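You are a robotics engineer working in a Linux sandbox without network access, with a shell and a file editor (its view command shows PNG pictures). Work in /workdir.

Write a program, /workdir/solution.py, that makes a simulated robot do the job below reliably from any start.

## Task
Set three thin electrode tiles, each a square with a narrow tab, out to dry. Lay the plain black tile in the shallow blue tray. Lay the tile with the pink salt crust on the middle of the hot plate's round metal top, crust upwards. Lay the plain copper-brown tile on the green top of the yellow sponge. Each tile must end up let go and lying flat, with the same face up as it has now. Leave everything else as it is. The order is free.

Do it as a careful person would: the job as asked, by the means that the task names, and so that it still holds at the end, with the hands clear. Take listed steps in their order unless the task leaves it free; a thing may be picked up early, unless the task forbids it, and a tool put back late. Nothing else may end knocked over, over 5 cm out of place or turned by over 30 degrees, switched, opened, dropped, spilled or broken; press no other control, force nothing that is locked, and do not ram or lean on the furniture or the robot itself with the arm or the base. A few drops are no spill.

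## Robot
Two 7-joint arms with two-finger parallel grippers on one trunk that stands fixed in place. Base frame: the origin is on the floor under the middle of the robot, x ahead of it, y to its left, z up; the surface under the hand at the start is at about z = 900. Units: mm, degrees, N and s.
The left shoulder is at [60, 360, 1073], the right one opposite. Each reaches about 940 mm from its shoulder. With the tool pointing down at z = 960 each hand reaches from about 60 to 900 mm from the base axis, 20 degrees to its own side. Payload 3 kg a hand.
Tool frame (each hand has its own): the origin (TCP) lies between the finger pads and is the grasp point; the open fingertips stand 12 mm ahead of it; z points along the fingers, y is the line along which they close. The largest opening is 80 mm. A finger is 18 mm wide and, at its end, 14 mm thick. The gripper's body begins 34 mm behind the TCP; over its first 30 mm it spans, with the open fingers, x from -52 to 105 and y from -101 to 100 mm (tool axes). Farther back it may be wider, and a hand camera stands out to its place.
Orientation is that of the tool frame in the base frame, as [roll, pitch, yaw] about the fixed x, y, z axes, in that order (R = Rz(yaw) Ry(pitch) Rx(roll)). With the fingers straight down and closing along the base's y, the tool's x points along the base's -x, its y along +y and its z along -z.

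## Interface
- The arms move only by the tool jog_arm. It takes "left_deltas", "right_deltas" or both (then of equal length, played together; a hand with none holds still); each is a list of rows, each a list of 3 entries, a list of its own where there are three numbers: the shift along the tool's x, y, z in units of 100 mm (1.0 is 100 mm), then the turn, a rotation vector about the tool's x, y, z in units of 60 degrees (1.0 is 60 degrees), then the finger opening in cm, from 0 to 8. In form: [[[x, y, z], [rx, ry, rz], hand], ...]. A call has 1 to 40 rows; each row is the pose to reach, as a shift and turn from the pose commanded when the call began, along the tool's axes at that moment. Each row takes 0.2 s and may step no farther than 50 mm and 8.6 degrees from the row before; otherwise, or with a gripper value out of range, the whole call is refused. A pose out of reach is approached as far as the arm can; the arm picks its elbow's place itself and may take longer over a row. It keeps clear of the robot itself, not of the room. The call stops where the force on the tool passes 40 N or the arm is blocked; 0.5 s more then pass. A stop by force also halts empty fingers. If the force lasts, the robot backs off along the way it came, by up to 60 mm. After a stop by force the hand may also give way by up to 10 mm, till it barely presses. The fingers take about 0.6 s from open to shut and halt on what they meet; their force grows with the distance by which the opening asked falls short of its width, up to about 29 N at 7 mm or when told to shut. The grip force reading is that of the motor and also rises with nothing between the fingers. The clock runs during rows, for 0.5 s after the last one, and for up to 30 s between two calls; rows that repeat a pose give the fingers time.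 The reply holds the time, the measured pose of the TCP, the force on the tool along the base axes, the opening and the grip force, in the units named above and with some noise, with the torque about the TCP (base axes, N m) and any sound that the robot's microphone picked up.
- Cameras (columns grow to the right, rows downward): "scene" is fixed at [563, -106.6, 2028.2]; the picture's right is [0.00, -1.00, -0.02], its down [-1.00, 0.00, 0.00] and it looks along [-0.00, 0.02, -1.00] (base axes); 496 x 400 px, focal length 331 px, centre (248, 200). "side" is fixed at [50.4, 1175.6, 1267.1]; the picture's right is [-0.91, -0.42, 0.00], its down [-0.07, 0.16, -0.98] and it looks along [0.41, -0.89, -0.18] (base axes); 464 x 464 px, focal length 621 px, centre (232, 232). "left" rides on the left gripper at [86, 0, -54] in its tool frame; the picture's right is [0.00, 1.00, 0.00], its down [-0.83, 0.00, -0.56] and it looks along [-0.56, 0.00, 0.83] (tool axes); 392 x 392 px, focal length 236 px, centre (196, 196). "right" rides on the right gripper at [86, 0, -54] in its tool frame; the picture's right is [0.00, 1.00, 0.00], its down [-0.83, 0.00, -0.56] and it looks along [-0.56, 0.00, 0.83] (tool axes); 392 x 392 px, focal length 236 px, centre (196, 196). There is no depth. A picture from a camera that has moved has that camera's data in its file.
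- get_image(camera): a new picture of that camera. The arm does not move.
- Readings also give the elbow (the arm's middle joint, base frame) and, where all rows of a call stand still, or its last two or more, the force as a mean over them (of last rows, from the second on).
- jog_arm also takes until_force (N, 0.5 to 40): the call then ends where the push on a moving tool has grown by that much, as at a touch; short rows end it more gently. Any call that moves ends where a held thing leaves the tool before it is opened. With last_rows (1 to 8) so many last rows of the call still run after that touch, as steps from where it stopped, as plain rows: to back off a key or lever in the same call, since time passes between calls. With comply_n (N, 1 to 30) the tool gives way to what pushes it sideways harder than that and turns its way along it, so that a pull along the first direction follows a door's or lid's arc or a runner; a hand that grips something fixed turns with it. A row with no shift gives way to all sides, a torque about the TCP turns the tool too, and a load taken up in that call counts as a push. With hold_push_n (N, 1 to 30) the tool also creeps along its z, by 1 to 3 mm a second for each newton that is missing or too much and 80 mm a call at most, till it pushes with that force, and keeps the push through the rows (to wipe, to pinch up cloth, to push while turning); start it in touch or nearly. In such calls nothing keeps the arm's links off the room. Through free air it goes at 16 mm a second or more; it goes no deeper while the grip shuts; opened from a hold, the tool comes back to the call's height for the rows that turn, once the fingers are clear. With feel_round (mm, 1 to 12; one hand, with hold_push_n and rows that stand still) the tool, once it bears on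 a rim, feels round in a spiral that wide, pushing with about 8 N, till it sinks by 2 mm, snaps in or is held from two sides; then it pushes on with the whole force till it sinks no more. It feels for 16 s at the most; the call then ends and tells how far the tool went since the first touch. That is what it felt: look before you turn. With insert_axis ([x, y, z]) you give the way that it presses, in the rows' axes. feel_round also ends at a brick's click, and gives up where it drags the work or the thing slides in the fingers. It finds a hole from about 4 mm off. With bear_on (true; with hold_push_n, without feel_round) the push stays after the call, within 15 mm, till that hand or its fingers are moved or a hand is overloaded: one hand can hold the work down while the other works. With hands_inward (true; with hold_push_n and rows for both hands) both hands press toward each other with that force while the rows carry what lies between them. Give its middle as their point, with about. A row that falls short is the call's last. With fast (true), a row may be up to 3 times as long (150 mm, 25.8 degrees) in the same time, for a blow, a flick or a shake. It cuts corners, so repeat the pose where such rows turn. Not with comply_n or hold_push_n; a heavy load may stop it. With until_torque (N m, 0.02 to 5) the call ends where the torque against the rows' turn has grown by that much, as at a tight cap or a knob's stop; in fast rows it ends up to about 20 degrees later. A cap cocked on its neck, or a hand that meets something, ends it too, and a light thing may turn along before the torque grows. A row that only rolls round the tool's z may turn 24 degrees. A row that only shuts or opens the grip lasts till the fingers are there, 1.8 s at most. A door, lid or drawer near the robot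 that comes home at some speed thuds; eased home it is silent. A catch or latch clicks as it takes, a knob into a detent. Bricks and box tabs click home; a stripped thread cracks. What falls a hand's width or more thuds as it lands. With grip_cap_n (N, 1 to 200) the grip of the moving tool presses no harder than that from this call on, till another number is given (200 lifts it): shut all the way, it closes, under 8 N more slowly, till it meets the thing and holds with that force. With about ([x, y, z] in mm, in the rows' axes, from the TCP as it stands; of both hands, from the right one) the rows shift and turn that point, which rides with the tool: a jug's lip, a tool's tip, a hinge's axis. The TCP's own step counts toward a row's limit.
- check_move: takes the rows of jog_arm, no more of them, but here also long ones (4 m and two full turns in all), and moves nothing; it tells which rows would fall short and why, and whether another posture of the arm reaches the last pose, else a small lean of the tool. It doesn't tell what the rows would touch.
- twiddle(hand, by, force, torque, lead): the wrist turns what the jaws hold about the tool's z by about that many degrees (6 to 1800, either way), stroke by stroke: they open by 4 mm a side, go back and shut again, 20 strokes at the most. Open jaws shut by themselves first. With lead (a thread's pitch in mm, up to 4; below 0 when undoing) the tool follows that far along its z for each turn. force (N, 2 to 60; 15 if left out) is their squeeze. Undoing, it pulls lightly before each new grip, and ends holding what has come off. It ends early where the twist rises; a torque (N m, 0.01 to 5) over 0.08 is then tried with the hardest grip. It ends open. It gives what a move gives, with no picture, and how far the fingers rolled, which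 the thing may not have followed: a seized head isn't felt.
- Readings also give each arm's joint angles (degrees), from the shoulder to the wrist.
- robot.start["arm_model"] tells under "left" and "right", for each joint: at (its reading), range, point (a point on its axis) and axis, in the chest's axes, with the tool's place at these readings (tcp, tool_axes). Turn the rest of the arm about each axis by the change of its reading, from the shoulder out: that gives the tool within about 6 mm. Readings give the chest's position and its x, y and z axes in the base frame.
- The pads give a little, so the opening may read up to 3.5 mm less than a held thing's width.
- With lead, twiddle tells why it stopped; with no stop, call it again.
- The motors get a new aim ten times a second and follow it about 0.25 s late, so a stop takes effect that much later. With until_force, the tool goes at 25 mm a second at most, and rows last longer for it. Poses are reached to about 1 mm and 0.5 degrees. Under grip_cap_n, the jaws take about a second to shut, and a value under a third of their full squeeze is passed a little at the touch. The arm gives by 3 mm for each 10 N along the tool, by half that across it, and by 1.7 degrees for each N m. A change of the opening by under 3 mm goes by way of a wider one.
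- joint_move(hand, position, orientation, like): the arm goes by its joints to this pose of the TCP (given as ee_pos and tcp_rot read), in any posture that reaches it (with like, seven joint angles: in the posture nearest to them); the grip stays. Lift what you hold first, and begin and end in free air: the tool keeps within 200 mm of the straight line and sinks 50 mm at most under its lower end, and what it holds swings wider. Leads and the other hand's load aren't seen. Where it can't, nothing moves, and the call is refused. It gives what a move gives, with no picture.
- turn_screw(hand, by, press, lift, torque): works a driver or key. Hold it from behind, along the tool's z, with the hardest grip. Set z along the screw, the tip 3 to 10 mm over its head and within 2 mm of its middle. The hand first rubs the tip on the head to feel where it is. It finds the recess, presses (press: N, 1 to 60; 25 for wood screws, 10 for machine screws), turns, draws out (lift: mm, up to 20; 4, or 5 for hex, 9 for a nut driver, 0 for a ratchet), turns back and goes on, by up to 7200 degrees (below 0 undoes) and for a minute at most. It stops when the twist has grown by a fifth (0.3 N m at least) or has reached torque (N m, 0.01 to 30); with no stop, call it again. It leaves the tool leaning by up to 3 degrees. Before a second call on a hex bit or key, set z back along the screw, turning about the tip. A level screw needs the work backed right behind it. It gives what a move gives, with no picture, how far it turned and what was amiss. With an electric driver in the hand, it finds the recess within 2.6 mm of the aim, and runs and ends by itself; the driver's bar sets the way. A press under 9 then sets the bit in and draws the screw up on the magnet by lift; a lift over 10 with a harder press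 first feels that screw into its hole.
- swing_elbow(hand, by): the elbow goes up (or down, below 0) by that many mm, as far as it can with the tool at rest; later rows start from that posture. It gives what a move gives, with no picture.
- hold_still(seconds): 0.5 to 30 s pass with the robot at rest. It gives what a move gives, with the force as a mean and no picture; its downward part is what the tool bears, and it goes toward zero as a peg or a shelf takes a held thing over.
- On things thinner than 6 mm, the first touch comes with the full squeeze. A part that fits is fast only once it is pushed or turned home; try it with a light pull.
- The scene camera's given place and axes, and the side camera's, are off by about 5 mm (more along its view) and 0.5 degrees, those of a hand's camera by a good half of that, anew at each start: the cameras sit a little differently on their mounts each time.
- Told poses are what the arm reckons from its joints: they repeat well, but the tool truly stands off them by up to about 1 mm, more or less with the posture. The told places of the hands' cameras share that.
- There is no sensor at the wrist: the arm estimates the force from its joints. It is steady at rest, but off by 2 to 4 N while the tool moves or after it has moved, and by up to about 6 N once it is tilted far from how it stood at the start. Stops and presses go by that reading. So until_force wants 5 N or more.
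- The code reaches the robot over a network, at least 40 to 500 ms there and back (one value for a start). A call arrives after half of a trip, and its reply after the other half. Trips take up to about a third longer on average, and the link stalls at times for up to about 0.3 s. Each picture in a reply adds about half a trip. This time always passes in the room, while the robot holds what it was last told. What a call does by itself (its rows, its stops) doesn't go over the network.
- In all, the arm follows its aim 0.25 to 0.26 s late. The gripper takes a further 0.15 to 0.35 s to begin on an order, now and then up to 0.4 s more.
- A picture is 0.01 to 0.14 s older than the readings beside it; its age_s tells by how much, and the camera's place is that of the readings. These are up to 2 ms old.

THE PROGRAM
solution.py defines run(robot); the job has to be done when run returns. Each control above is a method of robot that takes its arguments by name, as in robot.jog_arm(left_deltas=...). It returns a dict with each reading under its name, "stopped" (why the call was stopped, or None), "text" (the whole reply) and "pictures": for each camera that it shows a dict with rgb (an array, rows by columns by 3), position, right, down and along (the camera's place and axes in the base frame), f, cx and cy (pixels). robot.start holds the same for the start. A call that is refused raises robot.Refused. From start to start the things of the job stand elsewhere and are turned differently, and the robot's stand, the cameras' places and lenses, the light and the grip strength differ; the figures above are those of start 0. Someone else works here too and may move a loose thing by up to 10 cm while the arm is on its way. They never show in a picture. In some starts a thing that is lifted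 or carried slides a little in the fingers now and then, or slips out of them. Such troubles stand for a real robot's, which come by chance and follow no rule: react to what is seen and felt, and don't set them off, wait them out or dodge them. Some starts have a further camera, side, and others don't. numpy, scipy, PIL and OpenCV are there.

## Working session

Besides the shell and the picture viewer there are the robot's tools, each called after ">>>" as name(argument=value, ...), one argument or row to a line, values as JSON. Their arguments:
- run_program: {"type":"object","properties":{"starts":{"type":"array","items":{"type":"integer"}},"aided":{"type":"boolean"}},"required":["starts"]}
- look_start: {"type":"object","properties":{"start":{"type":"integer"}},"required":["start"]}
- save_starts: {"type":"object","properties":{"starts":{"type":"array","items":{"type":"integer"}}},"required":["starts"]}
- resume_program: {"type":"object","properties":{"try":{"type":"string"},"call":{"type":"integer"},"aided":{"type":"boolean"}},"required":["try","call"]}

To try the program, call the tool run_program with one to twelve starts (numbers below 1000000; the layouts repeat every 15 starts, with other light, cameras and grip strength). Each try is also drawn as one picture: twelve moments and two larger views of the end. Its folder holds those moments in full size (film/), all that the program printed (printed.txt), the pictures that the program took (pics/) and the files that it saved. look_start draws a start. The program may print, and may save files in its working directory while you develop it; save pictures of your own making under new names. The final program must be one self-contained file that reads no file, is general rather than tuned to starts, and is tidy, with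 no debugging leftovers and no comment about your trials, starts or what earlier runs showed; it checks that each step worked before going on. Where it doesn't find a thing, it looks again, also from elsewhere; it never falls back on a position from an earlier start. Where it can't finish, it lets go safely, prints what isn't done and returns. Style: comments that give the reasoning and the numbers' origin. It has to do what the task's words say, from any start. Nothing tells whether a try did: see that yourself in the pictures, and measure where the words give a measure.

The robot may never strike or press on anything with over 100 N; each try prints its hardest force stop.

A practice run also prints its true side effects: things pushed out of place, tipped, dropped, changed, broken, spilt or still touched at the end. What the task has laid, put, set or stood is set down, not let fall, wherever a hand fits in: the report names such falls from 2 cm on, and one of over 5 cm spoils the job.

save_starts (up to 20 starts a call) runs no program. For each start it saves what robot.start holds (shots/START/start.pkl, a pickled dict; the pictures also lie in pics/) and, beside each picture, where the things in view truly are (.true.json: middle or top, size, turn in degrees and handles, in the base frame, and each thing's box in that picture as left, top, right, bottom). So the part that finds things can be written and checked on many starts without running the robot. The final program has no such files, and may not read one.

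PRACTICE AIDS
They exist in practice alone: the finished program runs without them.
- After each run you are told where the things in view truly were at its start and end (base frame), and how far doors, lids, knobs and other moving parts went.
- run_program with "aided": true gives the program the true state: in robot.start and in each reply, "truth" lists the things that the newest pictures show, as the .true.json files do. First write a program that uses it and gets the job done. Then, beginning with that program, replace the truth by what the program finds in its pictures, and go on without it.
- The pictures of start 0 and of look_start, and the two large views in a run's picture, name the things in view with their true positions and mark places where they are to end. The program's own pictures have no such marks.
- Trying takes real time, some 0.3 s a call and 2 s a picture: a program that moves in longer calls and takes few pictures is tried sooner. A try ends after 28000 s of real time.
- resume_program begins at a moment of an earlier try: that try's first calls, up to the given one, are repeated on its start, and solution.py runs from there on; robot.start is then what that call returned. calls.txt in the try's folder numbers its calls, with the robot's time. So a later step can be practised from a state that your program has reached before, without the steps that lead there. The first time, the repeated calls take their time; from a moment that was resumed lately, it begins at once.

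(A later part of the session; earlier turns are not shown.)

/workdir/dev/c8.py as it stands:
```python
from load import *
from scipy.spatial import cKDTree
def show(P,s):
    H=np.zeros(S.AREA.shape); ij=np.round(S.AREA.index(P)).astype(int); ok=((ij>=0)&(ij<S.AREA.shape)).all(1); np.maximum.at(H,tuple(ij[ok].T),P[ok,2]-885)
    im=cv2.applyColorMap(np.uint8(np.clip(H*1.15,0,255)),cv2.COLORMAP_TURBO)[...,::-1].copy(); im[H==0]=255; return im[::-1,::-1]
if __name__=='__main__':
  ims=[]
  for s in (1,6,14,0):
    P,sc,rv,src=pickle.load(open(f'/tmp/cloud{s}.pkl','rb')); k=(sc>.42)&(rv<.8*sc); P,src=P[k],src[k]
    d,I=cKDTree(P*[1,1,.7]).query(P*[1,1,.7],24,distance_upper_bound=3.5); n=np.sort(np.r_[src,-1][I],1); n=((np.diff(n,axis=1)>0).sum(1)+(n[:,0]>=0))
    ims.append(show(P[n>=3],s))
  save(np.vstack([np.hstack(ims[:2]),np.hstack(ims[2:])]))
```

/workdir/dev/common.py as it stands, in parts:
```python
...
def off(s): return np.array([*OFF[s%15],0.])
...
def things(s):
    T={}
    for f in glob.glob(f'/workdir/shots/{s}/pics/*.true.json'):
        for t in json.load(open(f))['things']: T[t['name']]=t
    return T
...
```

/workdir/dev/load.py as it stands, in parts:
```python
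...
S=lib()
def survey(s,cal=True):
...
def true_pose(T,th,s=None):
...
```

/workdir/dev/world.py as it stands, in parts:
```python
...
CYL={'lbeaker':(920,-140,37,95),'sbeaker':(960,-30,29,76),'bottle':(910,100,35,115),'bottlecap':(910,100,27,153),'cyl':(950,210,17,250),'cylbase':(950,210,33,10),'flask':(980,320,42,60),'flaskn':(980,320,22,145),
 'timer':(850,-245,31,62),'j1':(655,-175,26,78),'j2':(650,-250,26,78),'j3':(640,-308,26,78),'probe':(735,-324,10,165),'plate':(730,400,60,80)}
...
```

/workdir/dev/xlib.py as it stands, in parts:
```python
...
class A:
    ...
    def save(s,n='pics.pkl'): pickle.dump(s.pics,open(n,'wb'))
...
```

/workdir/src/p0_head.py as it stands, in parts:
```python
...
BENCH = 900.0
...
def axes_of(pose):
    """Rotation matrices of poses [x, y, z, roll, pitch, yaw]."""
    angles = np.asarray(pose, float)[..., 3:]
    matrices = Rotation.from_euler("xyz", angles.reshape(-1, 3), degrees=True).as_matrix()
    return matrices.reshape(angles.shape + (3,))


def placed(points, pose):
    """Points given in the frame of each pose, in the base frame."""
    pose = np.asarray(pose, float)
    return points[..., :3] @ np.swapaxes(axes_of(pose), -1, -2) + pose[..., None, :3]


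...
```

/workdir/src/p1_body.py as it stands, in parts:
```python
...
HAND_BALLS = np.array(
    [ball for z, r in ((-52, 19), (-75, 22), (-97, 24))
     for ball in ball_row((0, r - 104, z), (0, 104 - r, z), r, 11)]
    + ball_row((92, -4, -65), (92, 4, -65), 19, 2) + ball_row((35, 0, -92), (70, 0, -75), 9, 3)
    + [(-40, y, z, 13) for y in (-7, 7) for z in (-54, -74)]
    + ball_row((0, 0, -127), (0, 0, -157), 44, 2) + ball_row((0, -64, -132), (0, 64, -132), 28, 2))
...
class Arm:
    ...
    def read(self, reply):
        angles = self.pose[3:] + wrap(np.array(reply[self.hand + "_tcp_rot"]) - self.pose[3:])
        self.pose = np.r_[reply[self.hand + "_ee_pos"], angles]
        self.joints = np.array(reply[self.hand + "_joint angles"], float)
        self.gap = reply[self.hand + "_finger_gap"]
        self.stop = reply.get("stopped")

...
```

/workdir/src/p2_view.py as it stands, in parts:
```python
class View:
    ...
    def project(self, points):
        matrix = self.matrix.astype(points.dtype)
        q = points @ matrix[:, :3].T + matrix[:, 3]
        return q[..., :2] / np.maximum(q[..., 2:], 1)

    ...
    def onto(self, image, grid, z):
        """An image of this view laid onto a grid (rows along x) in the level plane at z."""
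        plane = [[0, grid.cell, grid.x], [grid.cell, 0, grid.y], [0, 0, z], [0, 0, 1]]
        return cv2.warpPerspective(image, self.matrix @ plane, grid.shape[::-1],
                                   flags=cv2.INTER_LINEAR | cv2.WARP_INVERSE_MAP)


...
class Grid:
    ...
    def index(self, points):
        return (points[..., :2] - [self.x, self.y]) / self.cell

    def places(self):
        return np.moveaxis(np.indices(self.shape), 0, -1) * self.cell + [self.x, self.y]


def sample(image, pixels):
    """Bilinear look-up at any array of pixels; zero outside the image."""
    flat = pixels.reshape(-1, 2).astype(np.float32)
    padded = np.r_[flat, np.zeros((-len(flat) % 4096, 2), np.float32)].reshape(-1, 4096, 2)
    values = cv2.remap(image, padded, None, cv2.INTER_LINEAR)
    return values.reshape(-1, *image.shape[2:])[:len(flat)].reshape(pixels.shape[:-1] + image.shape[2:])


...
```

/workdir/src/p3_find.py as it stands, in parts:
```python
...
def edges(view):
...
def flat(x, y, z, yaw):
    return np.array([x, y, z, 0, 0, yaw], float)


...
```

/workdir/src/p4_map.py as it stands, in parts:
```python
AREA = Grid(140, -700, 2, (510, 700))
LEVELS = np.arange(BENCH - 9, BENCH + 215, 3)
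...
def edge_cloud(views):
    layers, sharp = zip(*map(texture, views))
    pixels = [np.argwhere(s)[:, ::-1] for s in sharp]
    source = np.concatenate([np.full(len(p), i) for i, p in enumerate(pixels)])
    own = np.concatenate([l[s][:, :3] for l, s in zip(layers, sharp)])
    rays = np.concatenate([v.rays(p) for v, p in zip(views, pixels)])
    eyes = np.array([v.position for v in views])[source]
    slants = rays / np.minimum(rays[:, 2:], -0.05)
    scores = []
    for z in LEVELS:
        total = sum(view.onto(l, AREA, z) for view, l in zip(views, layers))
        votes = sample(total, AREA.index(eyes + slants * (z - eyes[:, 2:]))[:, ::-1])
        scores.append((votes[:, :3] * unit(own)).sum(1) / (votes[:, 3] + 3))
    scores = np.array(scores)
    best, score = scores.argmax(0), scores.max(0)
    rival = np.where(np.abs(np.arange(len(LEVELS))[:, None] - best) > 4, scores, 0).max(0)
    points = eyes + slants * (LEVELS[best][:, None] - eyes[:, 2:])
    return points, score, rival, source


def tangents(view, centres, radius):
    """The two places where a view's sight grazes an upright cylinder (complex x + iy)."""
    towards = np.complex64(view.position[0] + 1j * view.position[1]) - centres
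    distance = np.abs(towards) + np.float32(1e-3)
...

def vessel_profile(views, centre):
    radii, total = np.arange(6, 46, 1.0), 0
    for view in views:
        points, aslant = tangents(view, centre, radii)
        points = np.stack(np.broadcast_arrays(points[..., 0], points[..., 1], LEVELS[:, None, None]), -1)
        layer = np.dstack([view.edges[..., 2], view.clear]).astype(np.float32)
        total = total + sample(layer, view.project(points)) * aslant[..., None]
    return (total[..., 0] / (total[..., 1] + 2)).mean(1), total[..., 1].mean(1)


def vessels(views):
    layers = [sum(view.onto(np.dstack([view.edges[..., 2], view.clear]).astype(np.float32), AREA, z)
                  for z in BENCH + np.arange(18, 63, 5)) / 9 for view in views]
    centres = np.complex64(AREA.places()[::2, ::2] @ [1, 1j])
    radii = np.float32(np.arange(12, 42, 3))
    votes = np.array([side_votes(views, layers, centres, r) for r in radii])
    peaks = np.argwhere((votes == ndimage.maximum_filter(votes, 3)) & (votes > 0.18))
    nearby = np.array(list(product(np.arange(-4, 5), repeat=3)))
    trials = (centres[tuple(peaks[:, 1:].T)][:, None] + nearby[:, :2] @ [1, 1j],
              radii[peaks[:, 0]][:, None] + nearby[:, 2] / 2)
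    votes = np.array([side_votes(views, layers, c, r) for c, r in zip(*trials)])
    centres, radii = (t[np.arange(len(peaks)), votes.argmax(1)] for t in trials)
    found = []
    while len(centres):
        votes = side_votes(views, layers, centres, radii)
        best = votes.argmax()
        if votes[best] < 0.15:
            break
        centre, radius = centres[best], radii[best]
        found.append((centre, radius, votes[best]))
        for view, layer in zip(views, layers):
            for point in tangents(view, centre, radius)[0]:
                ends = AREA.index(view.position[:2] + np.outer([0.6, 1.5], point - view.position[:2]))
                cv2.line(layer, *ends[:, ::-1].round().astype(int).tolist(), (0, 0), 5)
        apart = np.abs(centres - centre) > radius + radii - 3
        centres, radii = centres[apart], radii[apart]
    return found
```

View /tmp/a.png

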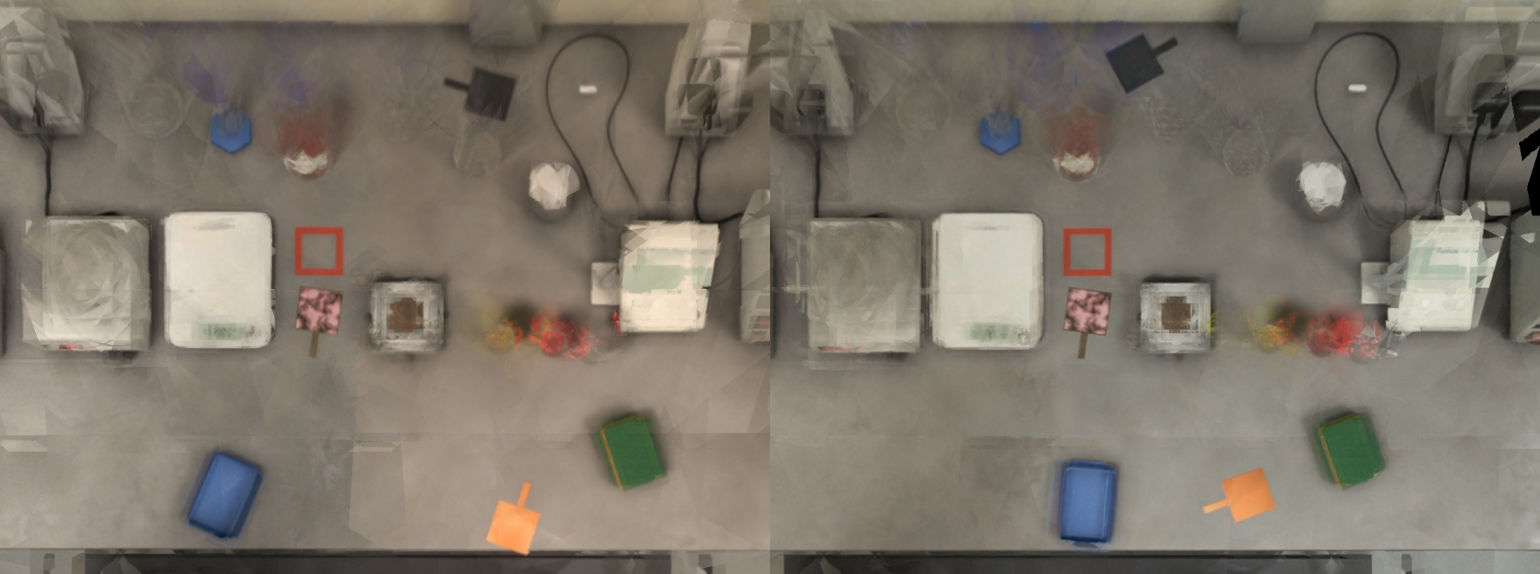

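```bash
cd /workdir/dev; cat > d1.py <<'E'
from load import *
from world import CYL
# cache raw map ingredients
for s in (1,6,14,0,11,7):
    st,V,sc=survey(s); F=S.vessels(V); o=off(s); R=[]
    for c,r,v in F:
        Q,n=S.vessel_profile(V,c); R.append((c,r,v,Q,n))
    pickle.dump(R,open(f'/tmp/ves{s}.pkl','wb'))
    txt=''
    for c,r,v,Q,n in R:
        x,y=c.real-o[0],c.imag-o[1]; k=min(CYL,key=lambda k:np.hypot(CYL[k][0]-x,CYL[k][1]-y)); d=(x-CYL[k][0],y-CYL[k][1]); ok=np.hypot(*d)<15
        if 370<x<1100 and abs(y)<450: txt+=' %.2f %s(%d,%d r%.0f n%d);'%(v,k if ok else '?',*(d if ok else (x,y)),r,n[16].mean())
    print(s,txt)
E
python d1.py; python c8.py
```

```text
1  0.66 timer(-1,-1 r30 n9); 0.63 lbeaker(-3,-4 r33 n10); 0.57 bottle(0,-1 r35 n10); 0.50 cyl(3,-1 r14 n10); 0.49 ?(983,427 r16 n6); 0.42 ?(974,-419 r14 n6); 0.42 probe(-3,1 r10 n8); 0.40 j1(0,0 r23 n11); 0.39 j2(-1,0 r24 n11); 0.35 ?(507,-360 r41 n6); 0.33 ?(628,358 r12 n8); 0.33 ?(684,-33 r34 n14); 0.32 sbeaker(-1,0 r25 n11); 0.32 j3(-1,0 r23 n9); 0.31 flask(3,-4 r36 n8); 0.30 ?(739,-420 r18 n6); 0.28 ?(811,311 r10 n9); 0.27 ?(653,174 r18 n11); 0.27 ?(383,-193 r28 n5); 0.24 ?(945,438 r12 n5); 0.23 ?(814,-334 r16 n8); 0.22 ?(659,275 r21 n11); 0.21 ?(701,-366 r20 n7); 0.18 ?(654,211 r16 n11); 0.17 ?(774,73 r30 n13); 0.17 ?(658,343 r21 n9); 0.16 ?(646,-78 r14 n12); 0.16 ?(1089,-237 r10 n9); 0.16 ?(870,-438 r26 n5);
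6  0.58 lbeaker(-3,1 r34 n8); 0.57 probe(0,1 r11 n6); 0.56 cyl(-2,0 r14 n10); 0.55 timer(-1,2 r30 n7); 0.52 bottle(-4,0 r36 n10); 0.46 ?(625,359 r10 n9); 0.42 j1(-1,1 r23 n11); 0.40 ?(681,-41 r40 n14); 0.39 j2(0,1 r24 n9); 0.38 sbeaker(-8,-1 r22 n10); 0.38 ?(991,-434 r25 n3); 0.35 flask(-1,-1 r34 n10); 0.33 ?(966,426 r10 n8); 0.33 ?(1091,-127 r10 n9); 0.29 ?(966,-375 r41 n4); 0.28 ?(508,-278 r38 n6); 0.27 ?(423,84 r39 n4); 0.26 ?(744,-30 r10 n12); 0.24 ?(700,-374 r41 n5); 0.24 j3(-1,-1 r24 n8); 0.24 ?(439,-148 r29 n4); 0.23 ?(657,168 r16 n13); 0.20 ?(645,-4 r13 n11); 0.17 ?(994,406 r16 n8); 0.15 ?(766,76 r40 n14);
14  0.66 timer(-2,0 r30 n11); 0.57 lbeaker(-2,-2 r34 n10); 0.54 cyl(2,-1 r14 n8); 0.49 bottle(-1,-1 r35 n10); 0.42 ?(986,442 r26 n3); 0.41 probe(-2,0 r10 n13); 0.42 j1(-1,0 r23 n13); 0.37 sbeaker(-8,-3 r22 n11); 0.36 ?(962,-417 r11 n8); 0.35 ?(932,448 r26 n3); 0.34 j2(0,0 r24 n11); 0.33 flask(1,-4 r32 n6); 0.32 ?(628,358 r12 n5); 0.32 ?(680,-46 r40 n12); 0.29 ?(470,-443 r20 n4); 0.27 ?(785,-431 r30 n7); 0.27 ?(901,-383 r31 n7); 0.25 ?(656,179 r16 n11); 0.22 ?(691,-385 r31 n11); 0.21 ?(775,86 r31 n13); 0.19 j3(-3,-2 r24 n10); 0.18 ?(719,-308 r11 n12); 0.17 ?(782,-335 r24 n13);
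0  0.61 bottle(-5,-1 r34 n10); 0.58 lbeaker(-3,-1 r32 n11); 0.49 ?(979,432 r22 n5); 0.49 probe(3,-2 r10 n7); 0.45 ?(933,-437 r24 n6); 0.44 timer(-3,2 r30 n9); 0.42 j1(-1,1 r22 n14); 0.38 cyl(-1,-1 r14 n9); 0.36 ?(674,-45 r41 n14); 0.36 j3(0,2 r22 n10); 0.36 ?(924,441 r25 n5); 0.35 ?(986,-431 r24 n4); 0.32 j2(0,1 r23 n14); 0.31 ?(378,128 r20 n8); 0.29 flask(-6,-2 r32 n8); 0.28 ?(653,174 r16 n13); 0.28 ?(754,312 r10 n7); 0.28 ?(777,-336 r13 n7); 0.26 sbeaker(-5,3 r26 n10); 0.26 ?(582,-429 r31 n6); 0.25 ?(1081,-181 r41 n7); 0.24 ?(627,360 r10 n6); 0.23 ?(653,230 r20 n13); 0.19 ?(626,446 r14 n5);
11  0.60 bottle(-1,1 r34 n11); 0.54 timer(1,0 r30 n10); 0.51 lbeaker(1,-2 r32 n10); 0.51 ?(978,435 r23 n5); 0.49 probe(1,0 r11 n9); 0.42 ?(930,446 r28 n5); 0.41 ?(680,-43 r41 n15); 0.39 cyl(0,2 r14 n9); 0.37 j1(1,-1 r22 n10); 0.36 ?(976,-420 r16 n7); 0.33 sbeaker(-3,0 r24 n10); 0.31 j2(1,0 r23 n12); 0.31 ?(624,364 r10 n7); 0.30 ?(789,312 r10 n6); 0.25 flask(-2,-2 r34 n7); 0.25 ?(567,86 r41 n13); 0.25 ?(686,-437 r23 n6); 0.25 j3(0,0 r22 n12); 0.24 ?(655,214 r15 n12); 0.20 ?(1017,447 r13 n4); 0.16 ?(931,-437 r22 n7);
7  0.63 bottle(-2,0 r34 n11); 0.57 probe(0,0 r10 n9); 0.55 lbeaker(1,-2 r33 n10); 0.52 timer(-1,-1 r30 n10); 0.52 cyl(1,-1 r14 n9); 0.51 ?(982,430 r18 n5); 0.42 ?(680,-44 r41 n15); 0.42 ?(979,-429 r25 n7); 0.41 j1(0,0 r23 n10); 0.37 sbeaker(-2,-2 r24 n10); 0.36 ?(627,362 r11 n6); 0.34 flask(1,-1 r33 n7); 0.34 ?(932,-437 r26 n7); 0.32 ?(881,-388 r34 n8); 0.31 j3(-2,-2 r22 n12); 0.31 ?(923,443 r24 n5); 0.30 ?(411,12 r41 n4); 0.29 ?(778,310 r12 n6); 0.28 ?(850,-302 r10 n8); 0.25 ?(375,81 r29 n7); 0.23 ?(657,214 r15 n12); 0.23 j2(0,0 r22 n12); 0.23 ?(684,-437 r24 n6); 0.17 ?(767,-321 r18 n8); 0.15 ?(984,250 r38 n8); 0.15 ?(693,-382 r32 n7);
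```

View /tmp/a.png

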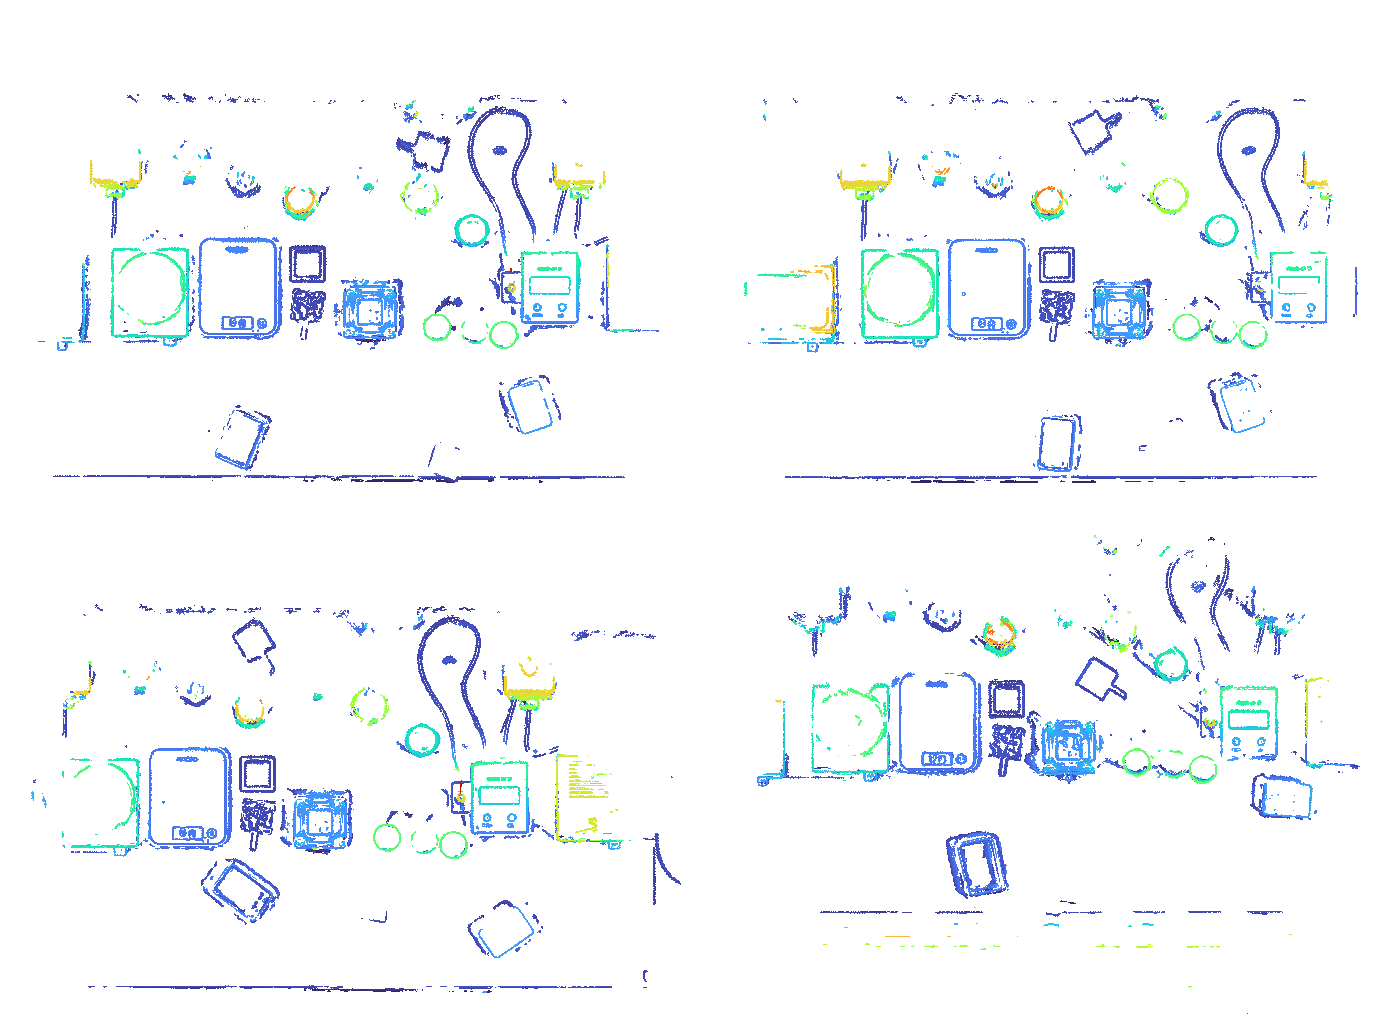

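```bash
cd /workdir/dev; cat > d2.py <<'E'
from load import *
from world import CYL
from scipy import ndimage
Z=S.LEVELS-900
def height(Q,n,r,v):
    rid=ndimage.uniform_filter1d(Q[:,:int(r-6+5)].max(1),3)
    on=(rid>.55*v)&(Z>20); top=20
    for z in Z[on]:
        if z-top<=35: top=z
    return top,n[np.searchsorted(Z,min(top+15,Z[-1]))].mean()
for s in (1,6,14,0,11,7):
    o=off(s); txt=''
    for c,r,v,Q,n in pickle.load(open(f'/tmp/ves{s}.pkl','rb')):
        x,y=c.real-o[0],c.imag-o[1]; k=min(CYL,key=lambda k:np.hypot(CYL[k][0]-x,CYL[k][1]-y)); d=(x-CYL[k][0],y-CYL[k][1]); ok=np.hypot(*d)<15
        if 370<x<1100 and abs(y)<400 and v>.22: txt+=' %s h%d n%.0f;'%(k if ok else '?(%d,%d)'%(x,y),*height(Q,n,r,v))
    print(s,txt)
E
python d2.py
```

```text
1  timer h72 n8; lbeaker h105 n9; bottle h156 n5; cyl h207 n1; probe h156 n3; j1 h102 n6; j2 h111 n4; ?(507,-360) h66 n5; ?(628,358) h99 n5; ?(684,-33) h78 n9; sbeaker h75 n10; j3 h105 n5; flask h147 n2; ?(811,311) h81 n5; ?(653,174) h63 n8; ?(383,-193) h183 n0; ?(814,-334) h213 n3;
6  lbeaker h108 n7; probe h153 n2; cyl h210 n3; timer h75 n6; bottle h159 n6; ?(625,359) h57 n7; j1 h105 n5; ?(681,-41) h60 n10; j2 h129 n4; sbeaker h75 n10; flask h150 n4; ?(1091,-127) h153 n2; ?(966,-375) h144 n1; ?(508,-278) h72 n5; ?(423,84) h102 n4; ?(744,-30) h81 n8; ?(700,-374) h120 n3; j3 h204 n1; ?(439,-148) h66 n5; ?(657,168) h45 n11;
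14  timer h72 n9; lbeaker h105 n8; cyl h192 n1; bottle h156 n4; probe h156 n3; j1 h102 n6; sbeaker h81 n9; j2 h102 n6; flask h147 n2; ?(628,358) h51 n5; ?(680,-46) h60 n8; ?(901,-383) h213 n2; ?(656,179) h48 n10; ?(691,-385) h66 n9;
0  bottle h156 n4; lbeaker h99 n6; probe h195 n3; timer h69 n9; j1 h99 n8; cyl h183 n0; ?(674,-45) h81 n9; j3 h108 n5; j2 h102 n6; ?(378,128) h138 n2; flask h147 n1; ?(653,174) h69 n9; ?(754,312) h99 n7; ?(777,-336) h189 n2; sbeaker h69 n7; ?(1081,-181) h138 n1; ?(627,360) h48 n6; ?(653,230) h60 n9;
11  bottle h153 n5; timer h66 n9; lbeaker h99 n6; probe h204 n3; ?(680,-43) h72 n11; cyl h189 n0; j1 h102 n7; sbeaker h69 n7; j2 h96 n7; ?(624,364) h60 n5; ?(789,312) h60 n6; flask h144 n1; ?(567,86) h63 n9; j3 h213 n2; ?(655,214) h75 n9;
7  bottle h153 n5; probe h153 n5; lbeaker h99 n7; timer h69 n9; cyl h180 n0; ?(680,-44) h75 n11; j1 h99 n7; sbeaker h69 n8; ?(627,362) h60 n5; flask h126 n1; ?(881,-388) h120 n4; j3 h213 n2; ?(411,12) h78 n3; ?(778,310) h84 n6; ?(850,-302) h126 n7; ?(375,81) h99 n4; ?(657,214) h69 n9; j2 h147 n4;
```

```bash
cd /workdir/dev; cat > d3.py <<'E'
from load import *
from world import CYL
from scipy import ndimage
Z=np.arange(10,260,4.)
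def prof(views,centre,r):
    radii,total=np.arange(8,r+3,1.),0
    for view in views:
        points,aslant=S.tangents(view,centre,radii)
        points=np.stack(np.broadcast_arrays(points[...,0],points[...,1],900+Z[:,None,None]),-1)
        layer=np.dstack([view.edges[...,2],view.clear]).astype('f4')
        total=total+S.sample(layer,view.project(points))*aslant[...,None]
    Q=ndimage.uniform_filter1d(total[...,0]/(total[...,1]+2),5,0).min(1)
    return Q.max(1),total[...,1].mean((1,2))
for s in (1,14,0,11):
    st,V,sc=survey(s); o=off(s); print(s,'   z=',' '.join('%3d'%z for z in Z[2::3][:17]))
    for c,r,v,Q,n in pickle.load(open(f'/tmp/ves{s}.pkl','rb')):
        x,y=c.real-o[0],c.imag-o[1]; k=min(CYL,key=lambda k:np.hypot(CYL[k][0]-x,CYL[k][1]-y)); d=(x-CYL[k][0],y-CYL[k][1]); ok=np.hypot(*d)<15
        if 600<x<1100 and abs(y)<330 and v>.22 and k not in('j2','j3','timer'):
            q,n=prof(V,c,r); print('%-7s'%(k[:7] if ok else '%d,%d'%(x,y)),' '.join('%3d'%(100*a) for a in q[2::3][:17]))
E
python d3.py
```

```text
1    z=  18  30  42  54  66  78  90 102 114 126 138 150 162 174 186 198 210
lbeaker  68  68  67  67  49  42  50  39   2 -10 -10  -8  -2   0   2   2   1
bottle   66  65  62  52  50  45  47  24  21  55  65  51   9   1  11  11  10
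cyl      59  50  51  57  53  47  46  41  37  39  40  40  43  43  39  35  25
probe    43  44  46  46  37  45  38  16  28  48  48  27  14  -1  -8  -5   0
j1       52  43  43  58  69  72  52  18  -3  -7  -7  -9   0  -6   0   0   0
684,-33  35  36  33  28  16   6  -7 -15 -20  -9  -7  -2   0   0  15   9   5
sbeaker  30  35  36  36  33   7 -13 -29 -18 -12   7  17  19  18  17  16   7
flask    42  40  42  29  30  28  30  32  34  23  19  10   6   1   1   0   0
811,311  19  32  25  25  19  14   4   4   4   1  -4  -5  -4  -3  -7  -5  -3
653,174  37  37  23  14  11   4   7   3  -6   1   0  -2  -2  -5 -13   0   0
14    z=  18  30  42  54  66  78  90 102 114 126 138 150 162 174 186 198 210
lbeaker  61  63  64  61  45  38  53  44   7 -13  -7 -11 -13  -3   2   1  -1
cyl      67  60  57  56  54  49  57  48  45  38  18  29  30  41  41  23  17
bottle   61  62  60  47  51  49  45  29  18  52  69  49  -6  -1  18  15   4
probe    30  39  52  55  55  56  32  26  52  70  66  39  -2  -8  -2  -4   0
j1       54  47  37  42  58  71  55  26  -2  -9  -2   1  -6  -3   0   0   0
sbeaker  29  39  46  38  25  18  -4 -22 -16  -5  -7  11  13  12   7   4  16
flask    36  37  42  41  41  34  32  34  21   7  20   3  -4   0  -8  -4   0
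680,-46  42  45  33  15  11   5   0 -11  -6  -6  -6  -1   4   1   3   1   1
656,179  42  36  21   6  -5 -14  -1   0  -9  -3   2   3   2  -1 -10 -12   0
0    z=  18  30  42  54  66  78  90 102 114 126 138 150 162 174 186 198 210
bottle   60  68  72  63  46  40  37   9   3  37  66  53  22   7   0   0   0
lbeaker  66  63  63  58  53  17  20  16 -14 -11   4   5   4   3   1   0   4
probe    54  58  57  49  42  46  26  17  13   4  11   1  -1  17  20  11  -4
j1       54  49  46  44  64  71  51  19   6  -3  -9   2   7   2   1   3   5
cyl      25  47  47  36  30  36  36  43  47  50  46  41  37  25  15   0   0
674,-45  34  42  41  28  11  10  -7  -9  -6  -2  -3   1  -1  -2   8  17   1
flask    31  40  36  36  18  19  31  41  44  30  16   8   0   0   0   0   0
653,174  31  40  24  15  10   8   1  -5   0   0   0   7   0  -1  -5  10   2
754,312  25  30  28  33  32  19  22   9  -6  -9  -9  -9  -9   6   5   9   1
sbeaker  27  25  29  33  22 -18 -19  10  20  22  22  18  17   7   1   1   0
1081,-181  25  11  29  36  42  46  42  37  31  23  16   2   0   0   0   0   0
653,230  18  26  19   8  -1 -14 -10 -10 -11 -10  -7  -6  -6  -5  -3   2  -7
11    z=  18  30  42  54  66  78  90 102 114 126 138 150 162 174 186 198 210
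bottle   60  71  72  49  43  44  41  18   3  46  64  45  13  12  15   6   0
lbeaker  60  56  54  52  43  24  41  18 -15  -6  -1   5   5   4   1   1   0
probe    52  50  59  63  67  64  28  30  49  69  71  42   5  11  14  19  12
680,-43  34  47  39  32  28   0   0  -5  -3  -2 -10   0  -1   5   4  -4  -1
cyl      33  42  46  45  44  40  37  32  35  48  45  40  38  30  15   0   0
j1       50  48  39  45  61  65  47  20   6  -2  -5  -3   2   2  -3  10  17
sbeaker  37  37  30  33  26  -7 -20  -4   7  14  17  17  16  14  13   3   1
789,312  12  31  37  15  -6 -14  -8  -4  -4   0  -6  -5  -5   4  19  11  -4
flask    24  37  35  35  30  17  20  26  34  29  13   2   0   0   0   0   0
655,214  37  41  26  14  12   7   6   1   0   1   6   0  -4  -9  -7  -6 -20
```

```bash
cd /workdir/dev; cat feas.py | head -40; head -40 ../runs/011_start1/log.txt | cut -c1-200 | awk 'NR%3==1'
```

```text
import sys
from common import *; from kin import *; from world import *
from xlib import down
def cands(t):
    y=np.radians(t['yaw']); u=np.array([np.sin(y),-np.cos(y),0]); v=np.array([-u[1],u[0],0]); c=np.array(t['centre'],float); c[2]=900; sq=c-18.5*u
    a0=np.degrees(np.arctan2(u[1],u[0])); C=[]
    for kind,pts,gap,yaws in(('side',[sq+k*u for k in(-20,-10,0,10,20)],76,(0,180)),('tab',[sq+k*u for k in(43,52,60)],26,(0,180)),('end',[sq+k*v for k in(-20,20)],76,(90,270))):
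        for i,p in enumerate(pts):
            for ya in yaws:
                for tilt in range(-45,46,5):
                    R=down(a0+ya,tilt); th=np.radians(tilt)
                    tcp=p-R[:,2]*[1,1,0]*12+np.sign(tilt)*0+[0,0,12*np.cos(th)+9*abs(np.sin(th))]
                    C.append((kind,i,ya,tilt,gap,tcp,R))
    return C
def seed(K,p,R):
    Q=[]
    for q7 in(-170,-80,10,90): 
        q=np.array([0,30,0,80,0,70,q7],float)+np.zeros((len(p),7)); q[:,0]=np.degrees(np.arctan2(p[:,1]-K.P[0][1],p[:,0]-K.P[0][0]))*K.A[0][2]; Q.append(K.ik(p,R,q))
    e=np.stack([x[1] for x in Q]); q=np.stack([x[0] for x in Q]); i=(e+np.abs(q[...,2])*.003+np.abs(q[...,4])*.003).argmin(0)
    return q[i,np.arange(len(p))],e[i,np.arange(len(p))]
def evaluate(s,C,skip=(),top=2):
    st=start(s); out=[]
    p=np.array([c[5] for c in C]); R=np.array([c[6] for c in C]); H=np.array([hand_balls(c[4]) for c in C])
    X=H[...,:3]@np.swapaxes(R,1,2)+p[:,None]; D,N=sdf(X,s,skip,True); D=D-H[...,3:4]; D[:,-6:,-1]=99; dh=D.min(1)
    for h in('left','right'):
        K=Kin(st,h); q,e=seed(K,p,R); X,r=K.arm_balls(q); da=(sdf(X,s,skip,True)[0]-r[:,None]).min(1); d=np.minimum(da,dh)
        for i,c in enumerate(C):
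            if e[i]<1 and q[i,3]>30: out.append((round(d[i].min()),N[d[i].argmin()],h,*c[:4],round(q[i,3])))
    out.sort(key=lambda x:-min(x[0],25)+abs(x[6])*.2); return out
if __name__=='__main__':
  for s in range(15):
    C=cands(things(s)['graphite electrode']); o=evaluate(s,C)
    print(s,[next((x for x in o if x[3]==k),None) for k in('side','tab','end')])
    for skip in {1:[('lbeaker',),('lbeaker','sbeaker')],6:[('sbeaker',),('bottle',),('sbeaker','bottle')],14:[('bottle',),('bottle','sbeaker'),('bottle','cyl'),('bottle','cyl','sbeaker')]}.get(s,[]):
        o=evaluate(s,C,skip); print('    ',skip,[next((x for x in o if x[3]==k),None) for k in('side','tab','end')])
left [ 300  450 1150  180  -30  180] True [-0.3 -0.3 -0.4  0.1  0.1 -0.1] [ -0.6 -35.9 -10.7 138.2 -10.5 107.   -8.2]
left [ 300   60 1150  180  -30  180] True [-0.3  0.1  0.6  0.1  0.  -0.2] [ 14.5 -19.1  22.9 124.2  24.1  98.8  32.9]
left [ 420  320 1150  180  -25  250] True [-0.4 -0.1 -0.1  0.1 -0.1 -0.2] [-12.9 -29.9   5.9 136.4  25.   86.4  57.2]
left [ 540  320 1150  180  -12  180] True [ 0.1 -0.3 -0.1 -0.1  0.1  0.1] [  3.1  -6.5   1.3 112.4   1.   86.    4.3]
left [ 650   40 1150  180    0  145] True [ 0.3  0.6 -0.2 -0.3  0.   0.2] [15.6 21.8 16.4 78.3 -6.4 80.8 -2.9]
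left [ 650  430 1150  180    0  145] True [-0.9  0.4 -0.3  0.1  0.1  0.1] [ -8.2   5.7   1.4  99.7   0.   74.7 -41.6]
left [ 650  110 1150  180  -10  215] True [ 0.2  0.6  0.1 -0.1 -0.2 -0.1] [12.7 19.3  9.4 80.4  5.4 86.3 56. ]
right [ 300 -320 1150  180  -30  180] True [ 0.3  0.8 -0.7  0.   0.1  0. ] [-1.000e-01 -3.700e+01  5.200e+00  1.394e+02  5.000e+00  1.074e+02
right [ 300  -60 1150  180  -30  180] True [ 0.4 -0.6  0.6 -0.1 -0.2  0. ] [  9.2 -19.7  27.3 123.9  25.2  99.6  31.6]
right [ 420 -320 1150  180  -25  110] True [ 0.4  0.1 -1.  -0.1 -0.1  0.3] [-18.8 -30.1  10.7 136.1  26.9  87.5  55. ]
right [ 540 -320 1150  180  -12  180] True [-0.5  0.5  0.3  0.   0.1  0.3] [ -4.   -6.7   8.  112.5   1.7  86.    3.3]
right [ 650  -40 1150  180    0  215] True [ 0.8  0.3 -0.5 -0.4 -0.1  0.3] [10.5 22.8 23.  77.8 -8.4 81.3 -2.2]
right [ 650 -430 1150  180    0  215] True [-0.3  0.4  0.2  0.1  0.1 -0.1] [-13.8   5.7   7.4  99.7  -0.8  74.5 -41.2]
right [ 650 -110 1150  180  -10  145] True [-0.9  0.  -0.2  0.1  0.   0.2] [ 5.6 19.6 18.4 80.8  2.3 85.9 57.8]
```

```bash
cd /workdir/src; python - <<'E'
s=open('p4_map.py').read()
s=s.replace('''    points = eyes + slants * (LEVELS[best][:, None] - eyes[:, 2:])
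    return points, score, rival, source
''','''    points = eyes + slants * (LEVELS[best][:, None] - eyes[:, 2:])
    good = (score > 0.42) & (rival < 0.8 * score)
    points, source = points[good], source[good]
    near = cKDTree(points * [1, 1, 0.7]).query(points * [1, 1, 0.7], 24, distance_upper_bound=3.5)[1]
    witnesses = np.sort(np.r_[source, -1][near], 1)
    return points[(np.diff(witnesses, axis=1, prepend=-1) > 0).sum(1) >= 3]
''')
a=s.index('def vessel_profile'); b=s.index('def vessels')
s=s[:a]+'''def vessel_height(views, centre, radius, vote):
    heights, radii, total = np.arange(10, 264, 4.0), np.arange(8, radius + 3), 0
    for view in views:
        points, aslant = tangents(view, centre, radii)
        points = np.broadcast_arrays(points[..., 0], points[..., 1], BENCH + heights[:, None, None])
        layer = np.dstack([view.edges[..., 2], view.clear]).astype(np.float32)
        total = total + sample(layer, view.project(np.stack(points, -1))) * aslant[..., None]
    votes = ndimage.uniform_filter1d(total[..., 0] / (total[..., 1] + 2), 5, 0).min(1).max(1)
    witnesses = total[..., 1].mean((1, 2))
    top = 20
    for height in heights[votes > 0.58 * vote]:
        top = height if 0 < height - top <= 28 else top
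    if witnesses[7] < 5:
        return 0
    return top + 8 if top < 165 else 290


'''+s[b:]
s=s.replace("if votes[best] < 0.15:","if votes[best] < 0.22:")
s+='''

def bench_bounds(views):
    total = sum(v.onto(np.dstack([v.edges[..., 0], v.clear]).astype(np.float32), AREA, BENCH) for v in views)
    x, y = AREA.places()[:, 0, 0], AREA.places()[0, :, 1]
    lines = (total[..., 0] / (total[..., 1] + 2))[:, np.abs(y) < 400].mean(1)
    edge = x[np.argmax(lines * (x < 520))]
    return edge, x[np.argmax(lines * (x > edge + 550))]


def footprint(corners, pose, margin=0):
    corners = placed(np.pad(np.array(corners, float), ((0, 0), (0, 1))), pose)
    cells = [AREA.index(corners)[:, ::-1].round().astype(np.int32)]
    mask = cv2.fillPoly(np.zeros(AREA.shape, np.uint8), cells, 1)
    return cv2.polylines(mask, cells, True, 1, round(2 * margin / AREA.cell) + 1) > 0


class Room:
    VOXEL = 4

    def __init__(self, views, poses):
        self.poses = poses
        self.edge, self.wall = bench_bounds(views)
        x = AREA.places()[..., 0]
        heights = np.zeros(AREA.shape)
        points = edge_cloud(views)
        cells = AREA.index(points).round().astype(int)
        inside = ((cells >= 0) & (cells < AREA.shape)).all(1)
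        np.maximum.at(heights, tuple(cells[inside].T), np.maximum(points[inside, 2] - BENCH, 1))
        taken = x < self.edge + 8
        for thing, pose in poses.items():
            if thing is not PLATE:
                heights[footprint(thing.corners, pose, 7 + thing.height / 2)] = 0
                taken |= footprint(thing.corners, pose)
        heights[x < self.edge + 8] = 0
        cloud = heights.copy()
        for centre, radius, vote in vessels(views):
            disc = footprint((radius + 3) * RING, flat(centre.real, centre.imag, 0, 0))
            if taken[disc].mean() < 0.04:
                height, known = vessel_height(views, centre, radius, vote), cloud[disc].max()
                if np.mean(cloud[disc] > 12) > 0.25 and height < known + 45:
                    height = known
                heights[disc] = np.maximum(heights[disc], height)
        heights[footprint(PLATE.corners, poses[PLATE])] = PLATE.height
        fixed = (x > self.wall - 3) | (heights > 20) & (x > self.wall - 45)
        heights[np.logical_or.accumulate(ndimage.binary_dilation(fixed, np.ones((1, 9))))] = 999
        self.heights = heights
        coarse = ndimage.maximum_filter(heights, 2)[::2, ::2]
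        free = coarse[..., None] < np.maximum(np.arange(0, 420, self.VOXEL) - 1, 7)
        self.field = np.float32(ndimage.distance_transform_edt(free, self.VOXEL))

    def distance(self, points, skip=None):
        cells = np.moveaxis(points - [AREA.x, AREA.y, BENCH], -1, 0) / self.VOXEL
        distance = ndimage.map_coordinates(self.field, cells, order=1, mode="nearest")
        for thing in {TRAY, SPONGE} - {skip}:
            local = (points - self.poses[thing][:3]) @ axes_of(self.poses[thing])
            local[..., :2] = np.abs(local[..., :2]) - np.max(thing.corners, 0)
            distance = np.minimum(distance, np.linalg.norm(np.maximum(local, 0), axis=-1))
        return distance

    def clearance(self, poses, balls, skip=None):
        centres = placed(balls, poses)
        body = len(HAND_BALLS)
        over_bench = (centres[..., :body, 2] - balls[:body, 3]).min(-1) - BENCH
        return np.minimum((self.distance(centres, skip) - balls[:, 3]).min(-1), over_bench + 5)

    def floor(self, *skip):
        heights = self.heights.copy()
        for thing, pose in self.poses.items():
            if thing not in skip:
                heights[footprint(thing.corners, pose)] = 99
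        solid = ndimage.distance_transform_edt(heights < 7) - ndimage.distance_transform_edt(heights >= 7)
        return np.float32(np.minimum(AREA.cell * solid, AREA.cell * ndimage.distance_transform_edt(heights == 0) + 7))
'''
open('p4_map.py','w').write(s)
s=open('p2_view.py').read()
import re
s=re.sub(r"    r = misses\(mount\); print.*\n","",s); open('p2_view.py','w').write(s)
E
cd ../dev; cat > d4.py <<'E'
from load import *
ims=[]
for s in map(int,sys.argv[1:]):
    st,V,sc=survey(s); T=things(s); t=time.time()
    poses={th:true_pose(T,th,s) for th in (S.BLACK,S.SALT,S.COPPER,S.TRAY,S.SPONGE,S.PLATE)}
    R=S.Room(V,poses); print(s,R.edge-off(s)[0],R.wall-off(s)[0],time.time()-t)
    pickle.dump((R.edge,R.wall,R.heights,R.field),open(f'/tmp/room{s}.pkl','wb'))
    H=R.heights; im=cv2.applyColorMap(np.uint8(np.clip((H+15)*1.15,0,255)),cv2.COLORMAP_TURBO)[...,::-1].copy(); im[H==0]=255; ims.append(im[::-1,::-1][:430,80:-80])
    save(ims[-1],f'/tmp/h{s}.png')
E
python d4.py 1 6 14 & python d4.py 0 11 7; wait; python -c "
import cv2,numpy as np
I=[cv2.imread(f'/tmp/h{s}.png') for s in (1,6,14,0,11,7)]; cv2.imwrite('/tmp/a.png',np.vstack([np.hstack(I[:3]),np.hstack(I[3:])]))"
```

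```text
1 354.0 1110.0 21.77805519104004
6 354.0 1110.0 22.176725387573242
14 354.0 1108.0 24.260339736938477
0 354.0 1110.0 21.82884907722473
11 354.0 1110.0 22.230141162872314
7 354.0 1110.0 24.242828845977783
```

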